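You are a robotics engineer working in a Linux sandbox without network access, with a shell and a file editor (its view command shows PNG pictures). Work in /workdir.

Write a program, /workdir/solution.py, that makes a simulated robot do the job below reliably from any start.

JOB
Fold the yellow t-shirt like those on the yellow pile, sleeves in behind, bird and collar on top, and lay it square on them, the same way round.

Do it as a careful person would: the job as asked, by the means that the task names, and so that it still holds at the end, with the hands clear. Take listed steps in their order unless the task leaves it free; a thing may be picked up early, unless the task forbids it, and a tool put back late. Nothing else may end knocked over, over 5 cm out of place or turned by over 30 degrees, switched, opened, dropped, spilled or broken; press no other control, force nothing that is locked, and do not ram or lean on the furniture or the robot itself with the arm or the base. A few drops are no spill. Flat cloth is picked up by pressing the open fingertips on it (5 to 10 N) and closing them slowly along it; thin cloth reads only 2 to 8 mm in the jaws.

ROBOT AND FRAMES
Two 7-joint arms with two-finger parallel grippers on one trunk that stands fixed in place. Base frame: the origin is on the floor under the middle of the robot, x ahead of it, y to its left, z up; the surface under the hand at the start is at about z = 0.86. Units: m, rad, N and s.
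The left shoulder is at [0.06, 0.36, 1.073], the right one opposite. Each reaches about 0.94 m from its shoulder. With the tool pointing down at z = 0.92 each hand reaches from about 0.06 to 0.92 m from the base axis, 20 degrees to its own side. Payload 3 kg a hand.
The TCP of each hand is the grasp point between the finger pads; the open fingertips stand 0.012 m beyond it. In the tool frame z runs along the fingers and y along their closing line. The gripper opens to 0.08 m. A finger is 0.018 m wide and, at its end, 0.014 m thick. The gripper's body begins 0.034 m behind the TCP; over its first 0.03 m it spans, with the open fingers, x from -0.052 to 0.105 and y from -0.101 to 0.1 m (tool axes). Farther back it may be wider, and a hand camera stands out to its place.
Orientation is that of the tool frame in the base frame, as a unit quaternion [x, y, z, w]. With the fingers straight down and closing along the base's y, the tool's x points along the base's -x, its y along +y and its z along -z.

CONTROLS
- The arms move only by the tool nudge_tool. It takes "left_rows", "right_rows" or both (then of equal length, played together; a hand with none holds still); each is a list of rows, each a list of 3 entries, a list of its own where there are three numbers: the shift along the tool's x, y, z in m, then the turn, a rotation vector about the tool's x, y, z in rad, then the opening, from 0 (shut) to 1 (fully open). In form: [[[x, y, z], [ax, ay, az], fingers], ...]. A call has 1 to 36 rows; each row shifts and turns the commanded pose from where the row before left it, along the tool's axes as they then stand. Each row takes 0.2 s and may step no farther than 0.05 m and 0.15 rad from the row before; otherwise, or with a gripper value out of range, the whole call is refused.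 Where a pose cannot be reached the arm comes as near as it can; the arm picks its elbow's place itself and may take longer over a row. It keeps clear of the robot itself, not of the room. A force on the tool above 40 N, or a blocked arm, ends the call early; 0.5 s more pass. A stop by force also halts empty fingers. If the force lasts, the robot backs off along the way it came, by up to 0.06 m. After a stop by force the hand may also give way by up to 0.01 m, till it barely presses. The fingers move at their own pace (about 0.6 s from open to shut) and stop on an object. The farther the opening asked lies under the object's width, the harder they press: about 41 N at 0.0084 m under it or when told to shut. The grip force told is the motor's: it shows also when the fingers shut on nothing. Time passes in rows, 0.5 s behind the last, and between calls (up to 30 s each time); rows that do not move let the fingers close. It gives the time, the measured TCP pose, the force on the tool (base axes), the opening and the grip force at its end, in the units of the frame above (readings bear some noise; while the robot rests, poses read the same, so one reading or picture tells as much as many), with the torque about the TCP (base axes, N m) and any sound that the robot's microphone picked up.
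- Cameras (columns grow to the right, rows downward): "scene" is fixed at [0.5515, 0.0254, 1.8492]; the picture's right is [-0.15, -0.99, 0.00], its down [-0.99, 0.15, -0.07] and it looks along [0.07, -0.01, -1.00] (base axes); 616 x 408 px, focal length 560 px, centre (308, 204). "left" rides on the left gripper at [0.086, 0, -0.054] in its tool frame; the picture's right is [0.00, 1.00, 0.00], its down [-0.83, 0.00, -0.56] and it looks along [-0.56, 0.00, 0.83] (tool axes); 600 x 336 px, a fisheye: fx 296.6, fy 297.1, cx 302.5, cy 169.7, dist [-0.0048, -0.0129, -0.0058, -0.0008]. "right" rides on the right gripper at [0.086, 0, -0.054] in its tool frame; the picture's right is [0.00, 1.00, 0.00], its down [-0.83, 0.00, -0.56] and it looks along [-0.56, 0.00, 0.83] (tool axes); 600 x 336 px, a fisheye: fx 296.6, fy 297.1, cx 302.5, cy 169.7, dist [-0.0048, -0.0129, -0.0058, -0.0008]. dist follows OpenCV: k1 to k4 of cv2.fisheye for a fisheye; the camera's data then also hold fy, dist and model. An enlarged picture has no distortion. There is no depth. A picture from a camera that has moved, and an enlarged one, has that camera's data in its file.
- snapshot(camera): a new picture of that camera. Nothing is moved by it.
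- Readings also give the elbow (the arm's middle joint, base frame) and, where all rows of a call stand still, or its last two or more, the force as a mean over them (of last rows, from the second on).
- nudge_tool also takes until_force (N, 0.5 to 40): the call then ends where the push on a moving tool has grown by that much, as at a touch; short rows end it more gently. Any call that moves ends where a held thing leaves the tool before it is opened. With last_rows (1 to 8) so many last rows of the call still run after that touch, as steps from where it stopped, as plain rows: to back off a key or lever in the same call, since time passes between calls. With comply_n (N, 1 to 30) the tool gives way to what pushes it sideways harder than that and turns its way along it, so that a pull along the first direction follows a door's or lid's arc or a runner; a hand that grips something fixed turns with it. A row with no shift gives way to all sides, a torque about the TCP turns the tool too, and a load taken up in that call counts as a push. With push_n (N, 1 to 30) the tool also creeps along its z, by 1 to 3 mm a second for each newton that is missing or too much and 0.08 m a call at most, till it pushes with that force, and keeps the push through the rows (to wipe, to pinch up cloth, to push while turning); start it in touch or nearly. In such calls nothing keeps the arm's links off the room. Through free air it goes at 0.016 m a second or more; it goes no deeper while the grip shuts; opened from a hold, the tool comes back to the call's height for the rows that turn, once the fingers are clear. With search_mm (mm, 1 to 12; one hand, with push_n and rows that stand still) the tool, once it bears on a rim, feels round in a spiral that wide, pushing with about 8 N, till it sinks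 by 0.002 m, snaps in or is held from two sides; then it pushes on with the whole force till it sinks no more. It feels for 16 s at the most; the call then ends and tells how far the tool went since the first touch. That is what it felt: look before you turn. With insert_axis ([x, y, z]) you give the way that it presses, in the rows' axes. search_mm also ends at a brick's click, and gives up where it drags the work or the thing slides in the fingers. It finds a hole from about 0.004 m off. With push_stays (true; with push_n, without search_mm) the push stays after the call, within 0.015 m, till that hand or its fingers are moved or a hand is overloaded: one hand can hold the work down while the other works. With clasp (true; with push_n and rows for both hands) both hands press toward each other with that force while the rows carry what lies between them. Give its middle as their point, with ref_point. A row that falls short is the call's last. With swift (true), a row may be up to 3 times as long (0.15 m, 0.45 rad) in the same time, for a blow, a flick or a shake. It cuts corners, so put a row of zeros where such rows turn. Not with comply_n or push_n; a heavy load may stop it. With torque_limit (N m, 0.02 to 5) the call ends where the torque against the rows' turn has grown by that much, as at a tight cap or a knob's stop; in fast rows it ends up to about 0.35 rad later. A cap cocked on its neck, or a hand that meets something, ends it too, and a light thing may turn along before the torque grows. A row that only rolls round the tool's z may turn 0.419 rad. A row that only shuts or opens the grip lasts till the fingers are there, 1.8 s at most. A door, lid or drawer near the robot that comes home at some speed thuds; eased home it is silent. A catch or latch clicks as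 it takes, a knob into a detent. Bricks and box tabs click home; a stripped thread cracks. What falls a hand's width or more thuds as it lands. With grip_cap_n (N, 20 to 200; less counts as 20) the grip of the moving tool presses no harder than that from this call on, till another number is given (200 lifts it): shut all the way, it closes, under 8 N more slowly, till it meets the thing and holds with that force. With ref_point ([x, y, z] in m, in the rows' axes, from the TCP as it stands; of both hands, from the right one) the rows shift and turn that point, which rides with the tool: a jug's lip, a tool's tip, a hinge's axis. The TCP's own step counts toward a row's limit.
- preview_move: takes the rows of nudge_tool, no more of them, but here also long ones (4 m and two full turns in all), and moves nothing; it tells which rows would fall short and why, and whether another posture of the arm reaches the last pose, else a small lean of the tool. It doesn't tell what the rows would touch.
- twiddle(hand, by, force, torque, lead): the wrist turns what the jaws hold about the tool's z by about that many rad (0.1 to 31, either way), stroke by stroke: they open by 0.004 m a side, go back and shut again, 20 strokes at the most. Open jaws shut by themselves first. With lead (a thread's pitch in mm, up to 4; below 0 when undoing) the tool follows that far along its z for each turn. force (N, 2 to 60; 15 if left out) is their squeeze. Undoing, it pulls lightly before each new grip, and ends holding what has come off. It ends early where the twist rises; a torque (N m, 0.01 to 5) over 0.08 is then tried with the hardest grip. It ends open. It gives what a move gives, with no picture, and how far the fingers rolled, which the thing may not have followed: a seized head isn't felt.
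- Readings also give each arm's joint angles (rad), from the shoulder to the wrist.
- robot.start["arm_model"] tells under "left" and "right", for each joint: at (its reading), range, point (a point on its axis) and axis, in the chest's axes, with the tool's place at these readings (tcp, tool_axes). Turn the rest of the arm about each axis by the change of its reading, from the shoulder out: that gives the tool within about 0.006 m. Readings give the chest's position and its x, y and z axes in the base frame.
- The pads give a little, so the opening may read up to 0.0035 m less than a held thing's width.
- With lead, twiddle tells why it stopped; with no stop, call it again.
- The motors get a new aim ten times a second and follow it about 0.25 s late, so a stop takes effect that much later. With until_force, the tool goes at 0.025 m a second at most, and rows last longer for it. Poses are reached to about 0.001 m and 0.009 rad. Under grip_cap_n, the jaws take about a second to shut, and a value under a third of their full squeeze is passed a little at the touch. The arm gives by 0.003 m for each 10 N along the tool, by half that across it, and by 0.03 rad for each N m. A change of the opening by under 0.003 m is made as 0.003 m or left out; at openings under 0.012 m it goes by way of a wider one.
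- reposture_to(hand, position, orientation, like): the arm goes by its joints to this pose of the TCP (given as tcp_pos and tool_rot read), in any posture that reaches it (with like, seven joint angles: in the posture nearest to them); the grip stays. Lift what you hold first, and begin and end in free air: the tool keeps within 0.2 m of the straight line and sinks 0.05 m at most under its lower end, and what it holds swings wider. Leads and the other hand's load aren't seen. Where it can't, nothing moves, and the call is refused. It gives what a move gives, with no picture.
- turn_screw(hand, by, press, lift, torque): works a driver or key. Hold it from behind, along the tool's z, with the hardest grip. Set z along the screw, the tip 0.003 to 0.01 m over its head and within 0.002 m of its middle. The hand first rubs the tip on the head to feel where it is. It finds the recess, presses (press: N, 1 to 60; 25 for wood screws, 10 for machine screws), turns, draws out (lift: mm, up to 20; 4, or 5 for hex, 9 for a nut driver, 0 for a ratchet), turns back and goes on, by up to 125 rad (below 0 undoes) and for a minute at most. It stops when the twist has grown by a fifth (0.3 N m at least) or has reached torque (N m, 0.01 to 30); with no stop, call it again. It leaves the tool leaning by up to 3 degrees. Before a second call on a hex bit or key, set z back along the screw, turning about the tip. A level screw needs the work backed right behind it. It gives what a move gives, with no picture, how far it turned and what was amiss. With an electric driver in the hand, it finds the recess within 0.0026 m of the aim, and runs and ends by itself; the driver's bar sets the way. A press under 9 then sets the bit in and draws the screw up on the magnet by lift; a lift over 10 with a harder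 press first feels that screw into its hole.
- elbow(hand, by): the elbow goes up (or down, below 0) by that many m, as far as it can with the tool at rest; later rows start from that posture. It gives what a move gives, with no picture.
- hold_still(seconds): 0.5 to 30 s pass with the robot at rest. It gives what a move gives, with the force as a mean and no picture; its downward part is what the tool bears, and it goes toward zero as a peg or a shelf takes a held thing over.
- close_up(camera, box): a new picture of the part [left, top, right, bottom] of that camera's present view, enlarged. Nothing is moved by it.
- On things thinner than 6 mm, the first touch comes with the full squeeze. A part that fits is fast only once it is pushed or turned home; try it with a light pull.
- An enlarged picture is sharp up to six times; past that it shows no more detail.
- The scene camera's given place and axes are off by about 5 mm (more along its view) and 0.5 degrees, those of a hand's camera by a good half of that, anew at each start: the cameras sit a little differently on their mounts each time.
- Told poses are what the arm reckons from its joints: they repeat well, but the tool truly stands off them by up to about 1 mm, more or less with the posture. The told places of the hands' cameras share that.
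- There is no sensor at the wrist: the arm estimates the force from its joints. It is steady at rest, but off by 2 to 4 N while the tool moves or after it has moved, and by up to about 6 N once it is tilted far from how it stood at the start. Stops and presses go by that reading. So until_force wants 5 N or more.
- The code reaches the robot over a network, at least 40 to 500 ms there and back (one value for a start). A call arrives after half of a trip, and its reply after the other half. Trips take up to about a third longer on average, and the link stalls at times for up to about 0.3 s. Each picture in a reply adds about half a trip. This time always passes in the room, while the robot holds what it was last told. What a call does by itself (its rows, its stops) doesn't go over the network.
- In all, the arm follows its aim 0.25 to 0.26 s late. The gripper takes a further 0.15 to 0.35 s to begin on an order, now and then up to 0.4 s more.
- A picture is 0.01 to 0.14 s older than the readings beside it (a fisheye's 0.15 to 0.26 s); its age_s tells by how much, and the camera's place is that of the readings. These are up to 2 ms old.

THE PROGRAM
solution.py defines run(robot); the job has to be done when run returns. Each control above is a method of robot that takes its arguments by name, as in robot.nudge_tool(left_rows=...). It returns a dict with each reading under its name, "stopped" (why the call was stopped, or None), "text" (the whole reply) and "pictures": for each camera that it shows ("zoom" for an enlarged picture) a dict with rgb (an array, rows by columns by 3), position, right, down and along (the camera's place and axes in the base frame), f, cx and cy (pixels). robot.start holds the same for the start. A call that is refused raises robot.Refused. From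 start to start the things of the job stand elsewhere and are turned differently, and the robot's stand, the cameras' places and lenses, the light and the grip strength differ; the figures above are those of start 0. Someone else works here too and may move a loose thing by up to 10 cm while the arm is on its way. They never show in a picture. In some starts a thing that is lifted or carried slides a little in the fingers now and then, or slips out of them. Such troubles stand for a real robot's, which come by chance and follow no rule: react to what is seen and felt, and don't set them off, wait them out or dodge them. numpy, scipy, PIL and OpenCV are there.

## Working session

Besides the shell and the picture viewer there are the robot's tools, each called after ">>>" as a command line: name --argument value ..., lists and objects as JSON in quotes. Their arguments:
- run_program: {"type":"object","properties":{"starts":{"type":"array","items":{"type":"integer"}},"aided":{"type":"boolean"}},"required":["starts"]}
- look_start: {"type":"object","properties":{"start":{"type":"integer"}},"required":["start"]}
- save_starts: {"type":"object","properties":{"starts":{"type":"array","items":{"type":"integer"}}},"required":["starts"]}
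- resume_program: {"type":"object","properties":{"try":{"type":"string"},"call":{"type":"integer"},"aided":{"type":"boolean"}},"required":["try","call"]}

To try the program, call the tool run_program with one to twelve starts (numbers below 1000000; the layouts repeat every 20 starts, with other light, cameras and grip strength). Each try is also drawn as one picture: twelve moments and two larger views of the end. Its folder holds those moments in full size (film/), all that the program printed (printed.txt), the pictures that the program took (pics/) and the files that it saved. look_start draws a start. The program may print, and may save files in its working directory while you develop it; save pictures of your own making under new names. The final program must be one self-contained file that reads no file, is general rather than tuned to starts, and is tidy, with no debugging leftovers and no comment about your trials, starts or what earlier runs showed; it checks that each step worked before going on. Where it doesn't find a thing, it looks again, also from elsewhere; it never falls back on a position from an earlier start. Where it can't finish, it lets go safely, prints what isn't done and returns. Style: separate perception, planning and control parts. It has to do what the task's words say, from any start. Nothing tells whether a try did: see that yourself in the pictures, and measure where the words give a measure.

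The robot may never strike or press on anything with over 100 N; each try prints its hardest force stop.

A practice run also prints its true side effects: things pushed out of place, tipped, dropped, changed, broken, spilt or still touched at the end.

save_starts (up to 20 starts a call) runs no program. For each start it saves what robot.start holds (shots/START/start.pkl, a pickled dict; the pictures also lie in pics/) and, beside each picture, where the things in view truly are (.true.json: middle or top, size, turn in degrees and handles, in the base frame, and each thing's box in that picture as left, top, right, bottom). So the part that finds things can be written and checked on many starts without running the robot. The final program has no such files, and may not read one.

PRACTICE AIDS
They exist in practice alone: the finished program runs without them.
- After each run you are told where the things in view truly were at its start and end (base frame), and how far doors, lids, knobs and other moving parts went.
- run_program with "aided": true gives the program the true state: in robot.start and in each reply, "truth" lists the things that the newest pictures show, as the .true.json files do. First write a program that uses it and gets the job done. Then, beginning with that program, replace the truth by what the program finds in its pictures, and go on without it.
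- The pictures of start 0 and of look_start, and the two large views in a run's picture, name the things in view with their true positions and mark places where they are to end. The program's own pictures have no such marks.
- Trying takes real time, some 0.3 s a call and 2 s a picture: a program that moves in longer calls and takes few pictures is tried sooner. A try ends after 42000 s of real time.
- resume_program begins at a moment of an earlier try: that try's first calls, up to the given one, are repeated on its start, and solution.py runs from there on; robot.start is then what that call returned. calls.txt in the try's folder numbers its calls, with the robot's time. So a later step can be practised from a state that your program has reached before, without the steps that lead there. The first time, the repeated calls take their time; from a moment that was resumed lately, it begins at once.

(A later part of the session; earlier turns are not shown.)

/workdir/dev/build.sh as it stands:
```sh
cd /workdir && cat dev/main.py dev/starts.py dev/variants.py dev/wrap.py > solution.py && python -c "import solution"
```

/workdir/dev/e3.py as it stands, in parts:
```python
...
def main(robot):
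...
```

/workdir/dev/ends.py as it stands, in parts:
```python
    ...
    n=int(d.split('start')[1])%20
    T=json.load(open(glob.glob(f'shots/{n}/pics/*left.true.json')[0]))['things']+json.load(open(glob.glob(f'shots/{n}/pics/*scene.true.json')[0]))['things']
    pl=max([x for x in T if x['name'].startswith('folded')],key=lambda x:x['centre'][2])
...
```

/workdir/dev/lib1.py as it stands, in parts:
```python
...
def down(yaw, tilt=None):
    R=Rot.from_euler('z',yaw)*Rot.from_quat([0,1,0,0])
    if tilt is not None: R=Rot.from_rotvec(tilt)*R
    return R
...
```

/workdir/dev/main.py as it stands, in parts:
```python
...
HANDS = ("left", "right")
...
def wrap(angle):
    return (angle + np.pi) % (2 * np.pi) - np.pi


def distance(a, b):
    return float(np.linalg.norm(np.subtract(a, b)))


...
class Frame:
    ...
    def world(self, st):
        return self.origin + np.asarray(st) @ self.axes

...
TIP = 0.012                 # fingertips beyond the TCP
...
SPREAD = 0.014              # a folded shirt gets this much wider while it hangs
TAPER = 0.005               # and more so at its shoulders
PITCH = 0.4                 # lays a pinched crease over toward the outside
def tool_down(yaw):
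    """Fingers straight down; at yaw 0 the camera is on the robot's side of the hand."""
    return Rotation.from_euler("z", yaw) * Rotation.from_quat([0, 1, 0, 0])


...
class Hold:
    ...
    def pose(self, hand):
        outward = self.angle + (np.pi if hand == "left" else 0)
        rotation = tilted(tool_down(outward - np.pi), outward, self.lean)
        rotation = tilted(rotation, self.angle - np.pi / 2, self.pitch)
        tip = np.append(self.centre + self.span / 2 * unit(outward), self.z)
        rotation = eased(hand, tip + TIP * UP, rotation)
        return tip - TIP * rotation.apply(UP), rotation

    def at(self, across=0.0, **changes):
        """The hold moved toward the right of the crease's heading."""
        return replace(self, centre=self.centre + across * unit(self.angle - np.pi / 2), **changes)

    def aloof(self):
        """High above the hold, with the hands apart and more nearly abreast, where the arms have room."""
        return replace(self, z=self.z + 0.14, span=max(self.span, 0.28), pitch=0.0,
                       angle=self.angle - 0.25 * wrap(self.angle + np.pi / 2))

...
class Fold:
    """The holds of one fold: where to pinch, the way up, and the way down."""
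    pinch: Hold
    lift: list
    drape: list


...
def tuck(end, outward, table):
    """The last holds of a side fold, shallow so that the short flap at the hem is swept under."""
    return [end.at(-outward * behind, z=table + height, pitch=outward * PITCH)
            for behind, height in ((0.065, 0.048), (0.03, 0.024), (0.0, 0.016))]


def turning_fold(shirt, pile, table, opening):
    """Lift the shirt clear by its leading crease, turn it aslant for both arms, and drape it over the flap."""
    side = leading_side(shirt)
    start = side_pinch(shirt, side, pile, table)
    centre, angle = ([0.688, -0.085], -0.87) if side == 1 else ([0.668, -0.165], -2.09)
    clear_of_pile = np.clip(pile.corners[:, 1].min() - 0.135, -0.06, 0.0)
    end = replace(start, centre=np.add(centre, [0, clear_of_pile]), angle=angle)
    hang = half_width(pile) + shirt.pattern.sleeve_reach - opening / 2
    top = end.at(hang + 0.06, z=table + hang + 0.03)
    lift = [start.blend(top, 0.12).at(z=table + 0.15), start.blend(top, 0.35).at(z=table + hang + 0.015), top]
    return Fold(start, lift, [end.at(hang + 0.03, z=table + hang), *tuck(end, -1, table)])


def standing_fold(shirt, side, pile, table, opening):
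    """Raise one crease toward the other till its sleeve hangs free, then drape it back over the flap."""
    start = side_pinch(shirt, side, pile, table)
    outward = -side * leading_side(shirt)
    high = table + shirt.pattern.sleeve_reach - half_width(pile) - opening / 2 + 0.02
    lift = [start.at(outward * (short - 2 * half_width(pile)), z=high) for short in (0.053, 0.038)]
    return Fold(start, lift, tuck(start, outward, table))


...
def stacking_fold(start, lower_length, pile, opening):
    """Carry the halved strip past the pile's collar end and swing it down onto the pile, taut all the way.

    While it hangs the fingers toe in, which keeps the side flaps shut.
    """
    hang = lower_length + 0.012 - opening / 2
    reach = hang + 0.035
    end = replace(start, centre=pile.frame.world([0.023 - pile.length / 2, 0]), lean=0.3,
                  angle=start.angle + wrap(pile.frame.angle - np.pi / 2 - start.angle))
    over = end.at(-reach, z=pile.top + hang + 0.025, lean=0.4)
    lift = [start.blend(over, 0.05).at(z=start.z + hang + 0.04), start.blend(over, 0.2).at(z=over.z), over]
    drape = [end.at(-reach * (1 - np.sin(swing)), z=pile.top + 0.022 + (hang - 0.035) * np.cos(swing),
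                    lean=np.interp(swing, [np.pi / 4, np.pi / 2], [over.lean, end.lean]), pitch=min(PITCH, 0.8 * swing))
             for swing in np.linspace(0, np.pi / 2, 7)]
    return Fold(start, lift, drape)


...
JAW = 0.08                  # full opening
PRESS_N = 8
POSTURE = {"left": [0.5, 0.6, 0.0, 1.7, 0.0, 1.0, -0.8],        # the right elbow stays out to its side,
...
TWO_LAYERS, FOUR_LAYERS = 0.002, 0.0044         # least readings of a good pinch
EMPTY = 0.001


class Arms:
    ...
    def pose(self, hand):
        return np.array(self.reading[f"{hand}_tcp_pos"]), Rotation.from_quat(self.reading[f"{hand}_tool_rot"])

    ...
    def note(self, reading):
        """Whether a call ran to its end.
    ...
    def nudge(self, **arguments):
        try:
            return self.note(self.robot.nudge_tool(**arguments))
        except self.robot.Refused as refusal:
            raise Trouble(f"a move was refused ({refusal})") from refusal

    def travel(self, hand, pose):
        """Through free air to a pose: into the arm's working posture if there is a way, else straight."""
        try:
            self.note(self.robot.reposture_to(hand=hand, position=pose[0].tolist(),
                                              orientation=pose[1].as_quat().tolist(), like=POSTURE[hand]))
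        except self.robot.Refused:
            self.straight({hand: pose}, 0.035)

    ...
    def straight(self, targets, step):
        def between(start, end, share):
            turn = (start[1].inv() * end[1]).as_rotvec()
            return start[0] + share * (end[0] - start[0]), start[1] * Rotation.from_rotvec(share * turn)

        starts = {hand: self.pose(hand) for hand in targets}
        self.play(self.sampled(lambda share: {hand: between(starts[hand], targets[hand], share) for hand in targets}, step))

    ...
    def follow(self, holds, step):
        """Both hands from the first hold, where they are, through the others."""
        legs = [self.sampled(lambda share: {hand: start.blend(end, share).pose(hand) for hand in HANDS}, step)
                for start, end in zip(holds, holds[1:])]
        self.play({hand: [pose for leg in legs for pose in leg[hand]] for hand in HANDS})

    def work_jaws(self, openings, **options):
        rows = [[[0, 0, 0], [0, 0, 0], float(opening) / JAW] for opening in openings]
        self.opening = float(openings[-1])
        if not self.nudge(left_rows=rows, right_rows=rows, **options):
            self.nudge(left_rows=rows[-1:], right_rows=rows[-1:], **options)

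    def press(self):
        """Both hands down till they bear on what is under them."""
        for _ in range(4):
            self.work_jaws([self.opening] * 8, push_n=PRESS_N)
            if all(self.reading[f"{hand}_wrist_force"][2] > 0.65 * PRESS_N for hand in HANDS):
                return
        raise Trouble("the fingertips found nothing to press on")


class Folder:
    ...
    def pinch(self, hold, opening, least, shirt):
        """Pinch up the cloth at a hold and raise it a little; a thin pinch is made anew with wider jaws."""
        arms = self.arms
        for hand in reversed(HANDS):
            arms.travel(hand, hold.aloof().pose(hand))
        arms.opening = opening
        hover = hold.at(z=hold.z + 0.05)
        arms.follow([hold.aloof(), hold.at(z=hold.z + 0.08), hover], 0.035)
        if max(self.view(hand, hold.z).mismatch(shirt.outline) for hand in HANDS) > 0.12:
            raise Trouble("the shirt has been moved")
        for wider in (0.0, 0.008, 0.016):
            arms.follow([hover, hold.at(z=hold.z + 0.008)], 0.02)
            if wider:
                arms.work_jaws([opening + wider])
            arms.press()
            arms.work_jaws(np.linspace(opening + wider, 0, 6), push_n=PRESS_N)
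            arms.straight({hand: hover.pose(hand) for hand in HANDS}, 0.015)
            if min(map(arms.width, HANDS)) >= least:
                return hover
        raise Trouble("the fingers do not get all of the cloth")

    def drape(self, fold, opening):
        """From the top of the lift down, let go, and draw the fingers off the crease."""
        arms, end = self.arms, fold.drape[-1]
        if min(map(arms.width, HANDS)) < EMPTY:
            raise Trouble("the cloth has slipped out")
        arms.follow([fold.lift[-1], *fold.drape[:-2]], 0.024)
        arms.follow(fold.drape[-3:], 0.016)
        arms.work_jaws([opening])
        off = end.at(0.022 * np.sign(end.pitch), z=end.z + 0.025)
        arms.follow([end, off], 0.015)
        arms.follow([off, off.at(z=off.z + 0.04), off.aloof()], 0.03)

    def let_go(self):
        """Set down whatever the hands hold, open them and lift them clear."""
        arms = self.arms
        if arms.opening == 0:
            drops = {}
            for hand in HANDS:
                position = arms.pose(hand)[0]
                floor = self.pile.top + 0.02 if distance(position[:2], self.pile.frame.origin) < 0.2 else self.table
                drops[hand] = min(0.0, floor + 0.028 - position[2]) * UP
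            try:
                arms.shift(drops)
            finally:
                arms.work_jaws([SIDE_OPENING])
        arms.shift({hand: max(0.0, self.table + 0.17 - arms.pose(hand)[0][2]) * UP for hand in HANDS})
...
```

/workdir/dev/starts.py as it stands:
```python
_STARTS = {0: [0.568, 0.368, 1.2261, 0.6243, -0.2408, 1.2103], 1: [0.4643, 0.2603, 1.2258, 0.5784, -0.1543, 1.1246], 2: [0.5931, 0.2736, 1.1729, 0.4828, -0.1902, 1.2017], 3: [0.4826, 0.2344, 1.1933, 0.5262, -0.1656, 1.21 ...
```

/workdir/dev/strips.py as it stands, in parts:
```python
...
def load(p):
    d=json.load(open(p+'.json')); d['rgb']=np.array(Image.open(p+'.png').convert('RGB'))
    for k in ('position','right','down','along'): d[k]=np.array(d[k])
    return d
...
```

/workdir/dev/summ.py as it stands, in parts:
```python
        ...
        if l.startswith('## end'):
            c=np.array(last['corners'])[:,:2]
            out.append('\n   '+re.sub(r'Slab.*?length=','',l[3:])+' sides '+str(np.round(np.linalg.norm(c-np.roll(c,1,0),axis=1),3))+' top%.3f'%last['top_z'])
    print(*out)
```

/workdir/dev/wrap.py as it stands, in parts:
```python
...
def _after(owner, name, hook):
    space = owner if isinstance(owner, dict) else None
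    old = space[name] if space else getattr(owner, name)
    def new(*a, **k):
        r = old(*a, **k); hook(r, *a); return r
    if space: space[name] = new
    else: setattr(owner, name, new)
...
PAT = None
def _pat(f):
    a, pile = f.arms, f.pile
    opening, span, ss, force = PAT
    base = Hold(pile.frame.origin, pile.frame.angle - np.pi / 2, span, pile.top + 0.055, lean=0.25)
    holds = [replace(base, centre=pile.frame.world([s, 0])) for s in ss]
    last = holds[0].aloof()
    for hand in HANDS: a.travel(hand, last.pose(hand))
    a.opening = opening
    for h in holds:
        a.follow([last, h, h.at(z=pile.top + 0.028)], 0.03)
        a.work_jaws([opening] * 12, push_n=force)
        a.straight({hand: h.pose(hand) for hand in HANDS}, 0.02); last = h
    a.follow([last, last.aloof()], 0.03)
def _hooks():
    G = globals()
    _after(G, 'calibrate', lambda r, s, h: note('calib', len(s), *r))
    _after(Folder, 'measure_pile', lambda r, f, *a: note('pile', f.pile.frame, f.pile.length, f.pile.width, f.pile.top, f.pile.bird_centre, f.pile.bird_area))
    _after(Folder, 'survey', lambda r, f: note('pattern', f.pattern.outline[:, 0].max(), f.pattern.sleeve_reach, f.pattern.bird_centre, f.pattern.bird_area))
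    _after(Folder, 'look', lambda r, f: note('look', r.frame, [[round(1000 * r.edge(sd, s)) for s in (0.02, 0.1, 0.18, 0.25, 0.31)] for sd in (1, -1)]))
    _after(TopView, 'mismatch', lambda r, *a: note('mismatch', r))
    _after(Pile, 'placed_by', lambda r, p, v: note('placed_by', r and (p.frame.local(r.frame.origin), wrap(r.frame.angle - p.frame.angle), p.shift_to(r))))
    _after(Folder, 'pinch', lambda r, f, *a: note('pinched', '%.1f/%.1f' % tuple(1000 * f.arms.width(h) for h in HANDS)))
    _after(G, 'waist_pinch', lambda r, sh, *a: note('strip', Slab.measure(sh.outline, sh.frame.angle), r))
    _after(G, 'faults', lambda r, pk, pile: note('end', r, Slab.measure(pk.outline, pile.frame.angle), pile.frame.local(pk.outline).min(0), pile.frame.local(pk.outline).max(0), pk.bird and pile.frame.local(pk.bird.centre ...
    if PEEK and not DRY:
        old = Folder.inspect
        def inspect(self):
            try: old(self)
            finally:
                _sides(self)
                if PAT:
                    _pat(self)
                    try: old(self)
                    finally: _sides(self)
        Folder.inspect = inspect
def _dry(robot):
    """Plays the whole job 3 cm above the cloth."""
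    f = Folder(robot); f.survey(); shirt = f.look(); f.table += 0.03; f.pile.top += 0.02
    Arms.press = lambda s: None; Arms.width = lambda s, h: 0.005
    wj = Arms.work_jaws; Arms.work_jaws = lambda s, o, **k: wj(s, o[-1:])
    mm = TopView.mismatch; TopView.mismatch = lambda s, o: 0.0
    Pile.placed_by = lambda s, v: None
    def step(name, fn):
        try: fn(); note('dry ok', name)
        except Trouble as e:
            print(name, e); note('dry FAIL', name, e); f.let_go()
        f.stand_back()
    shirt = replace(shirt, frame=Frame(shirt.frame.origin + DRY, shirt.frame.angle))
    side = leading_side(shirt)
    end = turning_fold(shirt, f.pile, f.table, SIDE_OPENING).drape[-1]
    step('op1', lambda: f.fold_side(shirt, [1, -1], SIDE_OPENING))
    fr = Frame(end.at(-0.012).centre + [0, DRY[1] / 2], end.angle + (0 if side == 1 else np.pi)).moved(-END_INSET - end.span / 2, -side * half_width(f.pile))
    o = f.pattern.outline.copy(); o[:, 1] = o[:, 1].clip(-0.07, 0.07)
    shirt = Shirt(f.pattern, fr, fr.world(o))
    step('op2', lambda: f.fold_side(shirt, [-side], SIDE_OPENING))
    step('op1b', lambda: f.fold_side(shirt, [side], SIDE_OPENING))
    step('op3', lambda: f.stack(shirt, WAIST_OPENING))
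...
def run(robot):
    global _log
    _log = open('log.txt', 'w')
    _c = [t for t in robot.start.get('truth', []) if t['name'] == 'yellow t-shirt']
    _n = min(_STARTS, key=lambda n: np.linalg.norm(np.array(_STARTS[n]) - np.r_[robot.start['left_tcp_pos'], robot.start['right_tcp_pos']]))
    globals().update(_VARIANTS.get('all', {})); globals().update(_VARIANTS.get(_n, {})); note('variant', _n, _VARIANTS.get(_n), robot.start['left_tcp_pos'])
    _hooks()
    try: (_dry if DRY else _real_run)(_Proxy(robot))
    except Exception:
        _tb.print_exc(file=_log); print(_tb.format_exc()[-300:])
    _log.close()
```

View /tmp/m.png

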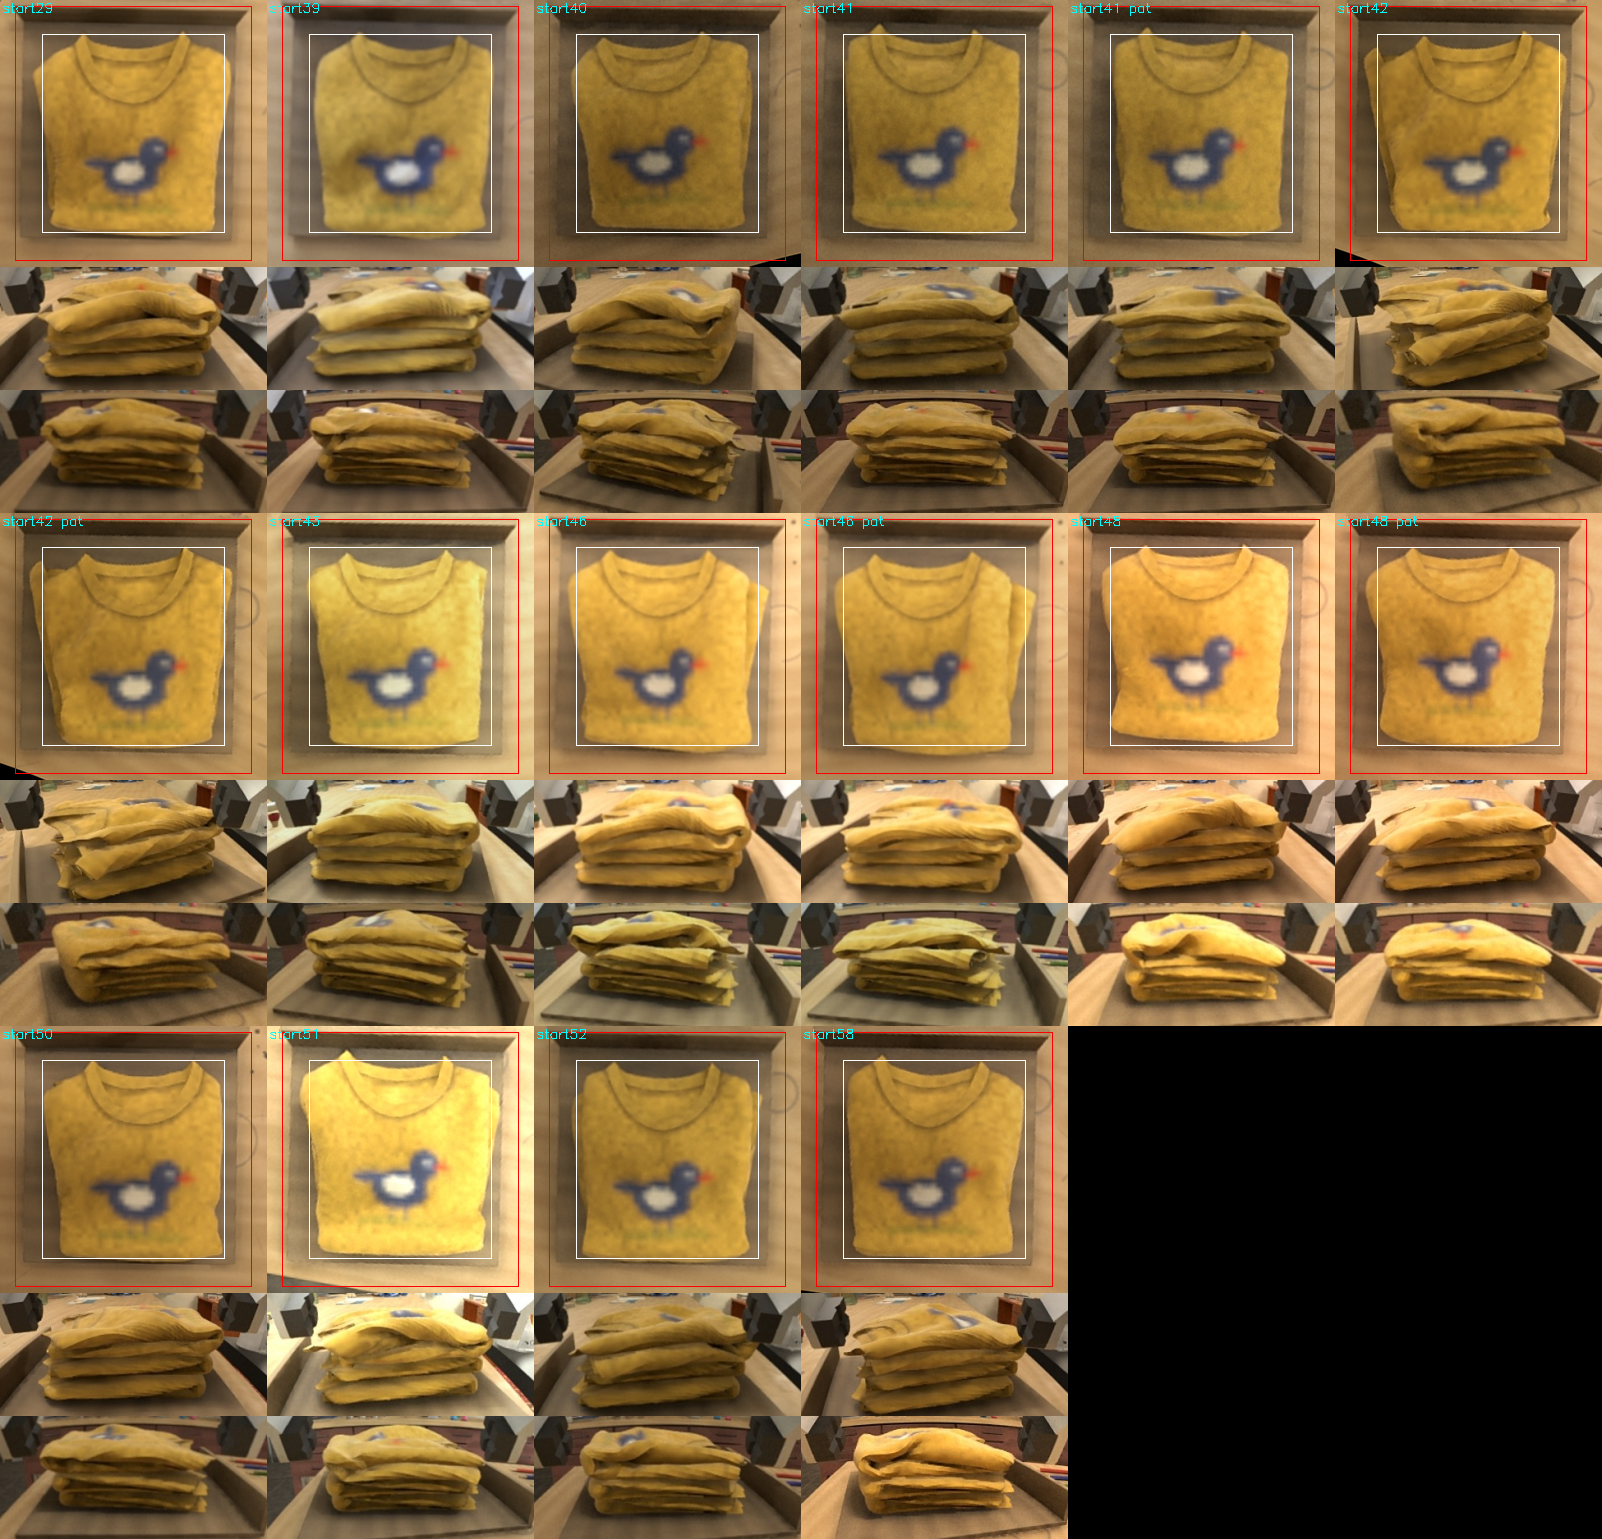

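```bash
cd /workdir && for f in runs/011_start31 runs/012_start41; do grep -v TRUTH $f/log.txt | grep -B2 -A4 REFUSED | cut -c1-210; echo; done
python - <<'E'
s=open('dev/main.py').read()
def rep(a,b):
    global s
    assert s.count(a)==1,(s.count(a),a)
    s=s.replace(a,b)
rep("TAPER = 0.005  ","TAPER = 0.004  ")
rep('''    """The holds of one fold: where to pinch, the way up, and the way down."""
    pinch: Hold
    lift: list
    drape: list
''','''    """The holds of one fold: where to pinch, the way up, the way down, and where to pat it flat."""
    pinch: Hold
    lift: list
    drape: list
    pats: list
''')
rep('''def turning_fold(''','''def crease_pats(end, outward, table):
    return [end.at(-outward * 0.004, z=table + 0.014, span=share * end.span, lean=lean) for share, lean in CREASE_PATS]


CREASE_PATS = ((1.0, 0.0), (0.72, 0.05), (0.44, 0.15))


def turning_fold(''')
rep("*tuck(end, -1, table)])","*tuck(end, -1, table)], crease_pats(end, -1, table))")
rep("return Fold(start, lift, tuck(start, outward, table))","return Fold(start, lift, tuck(start, outward, table), crease_pats(start, outward, table))")
rep('''    return Fold(start, lift, drape)
''','''    pats = [replace(end, centre=pile.frame.world([share * pile.length, 0]), z=pile.top + 0.028, span=0.115, lean=0.26)
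            for share in (-0.29, -0.06, 0.17)]
    return Fold(start, lift, drape, pats)
''')
rep('''    def press(self):
        """Both hands down till they bear on what is under them."""
        for _ in range(4):
            self.work_jaws([self.opening] * 8, push_n=PRESS_N)
            if all(self.reading[f"{hand}_wrist_force"][2] > 0.65 * PRESS_N for hand in HANDS):
''','''    def press(self, force):
        """Both hands down till they bear on what is under them."""
        for _ in range(4):
            self.work_jaws([self.opening] * 9, push_n=force)
            if all(self.reading[f"{hand}_wrist_force"][2] > 0.65 * force for hand in HANDS):
''')
rep("arms.press()","arms.press(PINCH_N)")
rep("push_n=PRESS_N","push_n=PINCH_N")
rep("PRESS_N = 8","PINCH_N, PAT_N = 8, 12")
rep('''        arms.follow([end, off], 0.015)
        arms.follow([off, off.at(z=off.z + 0.04), off.aloof()], 0.03)
''','''        arms.follow([end, off], 0.015)
        self.pat(off, fold.pats)

    def pat(self, hold, pats):
        """From a hold, press the cloth flat at one place after another, then go up and away."""
        arms = self.arms
        way = [hold, hold.at(z=hold.z + 0.02)]
        arms.opening = PAT_OPENING if hold.z > 0.93 else 0.004
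        for pat in pats:
            above = pat.at(z=pat.z + 0.028)
            arms.follow([*way, above, pat], 0.025)
            arms.press(PAT_N)
            arms.straight({hand: above.pose(hand) for hand in HANDS}, 0.02)
            way = [above]
        arms.follow([*way, way[-1].aloof()], 0.03)
''')
rep("EMPTY = 0.001\n","EMPTY = 0.001\nPAT_OPENING = 0.04\n")
rep("arms.opening = PAT_OPENING if hold.z > 0.93 else 0.004\n","arms.follow(way, 0.02)\n        way = way[1:]\n        arms.opening = PAT_OPENING if hold.z > 0.93 else 0.004\n")
open('dev/main.py','w').write(s)

import json,glob
P={}
for n in range(20):
    T=json.load(open(glob.glob(f'shots/{n}/pics/*left.true.json')[0]))['things']+json.load(open(glob.glob(f'shots/{n}/pics/*scene.true.json')[0]))['things']
    pl=max([x for x in T if x['name'].startswith('folded')],key=lambda x:x['centre'][2]); P[n]=pl['centre'][:2]+[round(np_:=(pl['yaw']+90)*0.01745,3)]
open('dev/starts.py','w').write('_PILES = %r\n'%P)
s=open('dev/wrap.py').read()
a=s.index("    _c = [t for t in robot"); b=s.index("    _hooks()\n")
s=s[:a]+'''    globals().update(_VARIANTS.get('all', {}))
    def pick(r, f):
        n = min(_PILES, key=lambda n: distance(_PILES[n][:2], f.pile.frame.origin) + 0.15 * abs(_PILES[n][2] - f.pile.frame.angle))
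        globals().update(_VARIANTS.get(n, {})); note('variant', n, _VARIANTS.get(n), '[')
    _after(Folder, 'survey', pick)
'''+s[b:]
a=s.index("def _pat(f):"); b=s.index("def _hooks():")
s=s[:a]+'''def _pat(f):
    a, pile = f.arms, f.pile
    R = tool_down(pile.frame.angle); a.opening = 0.03
    P = lambda s, z: (np.append(pile.frame.world([s, 0]), pile.top + z + TIP), R)
    a.travel('left', P(PAT[0], 0.15))
    for s in PAT:
        a.straight({'left': P(s, 0.05)}, 0.03); a.straight({'left': P(s, 0.028)}, 0.02)
        a.nudge(left_rows=[[[0, 0, 0], [0, 0, 0], a.opening / JAW]] * 10, push_n=12)
        a.straight({'left': P(s, 0.05)}, 0.02)
    a.straight({'left': P(s, 0.15)}, 0.03)
'''+s[b:]
rep("Arms.press = lambda s: None","Arms.press = lambda s, f: None")
open('dev/wrap.py','w').write(s)
s=open('dev/summ.py').read()
rep("re.findall(r'(?:length|width)=([\\d.]+)',l)))","re.findall(r'(?:length|width)=([\\d.]+)',l))+' z%.3f'%(last or {}).get('top_z',0))")
rep("            c=np.array(last['corners'])[:,:2]\n","            if not last: last=dict(corners=np.zeros((4,3)),top_z=0)\n            c=np.array(last['corners'])[:,:2]\n")
open('dev/summ.py','w').write(s)
E
cat > dev/variants.py <<'E'
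_N=dict(CREASE_PATS=()); _M=dict(PAT=[-0.05,-0.015,0.02])
_VARIANTS = {0:_N, 1:_N, 7:{**_N,**_M}, 13:{**_N,**_M}, 5:_M, 14:_M}
E
sh dev/build.sh
```

```text
29 snapshot {'camera': 'right'} real=143
## calib 5 [-0.0011  0.0034  0.0031 -0.003   0.0029  0.0021  0.0028] [ 0.5877 -0.1795  0.8633] 0.2352
## REFUSED reposture_to right [0.5396, -0.1810, 1.2779] it found no way there; nothing moved
30 nudge_tool {'right_rows': 24} real=157 t=47.3 l [0.5748, 0.2881, 1.0995] Fz0.7 w0.0800 r [0.5395, -0.1814, 1.278] Fz-1.1 w0.0800
    Q [0.775, 0.211, -0.719, 1.737, 0.155, 1.667, 0.019] [-1.267, 0.199, 1.754, 1.534, -0.122, 1.78, 0.487]
31 snapshot {'camera': 'right'} real=160
## pattern 0.3514 0.2127 [0.2285 0.0008] 0.0023

53 reposture_to {'hand': 'left'} real=942 t=95.0 l [0.5452, 0.331, 1.1785] Fz1.4 w0.0352 r [0.6305, -0.3161, 1.0522] Fz0.0 w0.0353
    Q [-0.246, -0.138, 0.283, 1.915, 0.042, 1.522, 0.026] [-1.236, 0.78, 1.592, 1.944, -0.81, 1.33, -0.562]
## REFUSED reposture_to right [0.5450, -0.1820, 1.2779] it found no way there; nothing moved
54 nudge_tool {'right_rows': 11} real=950 t=98.0 l [0.5461, 0.3304, 1.1785] Fz1.5 w0.0352 r [0.5445, -0.1838, 1.2786] Fz-0.5 w0.0353
    Q [-0.244, -0.136, 0.281, 1.913, 0.042, 1.522, 0.026] [-1.159, 0.286, 1.71, 1.513, -0.202, 1.796, 0.543]
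55 nudge_tool {'left_rows': 1} real=953 t=99.4 l [0.546, 0.3306, 1.1786] Fz1.0 w0.0796 r [0.5434, -0.1828, 1.2785] Fz-1.3 w0.0800
    Q [-0.244, -0.136, 0.281, 1.913, 0.042, 1.522, 0.026] [-1.162, 0.286, 1.714, 1.515, -0.202, 1.796, 0.543]
```

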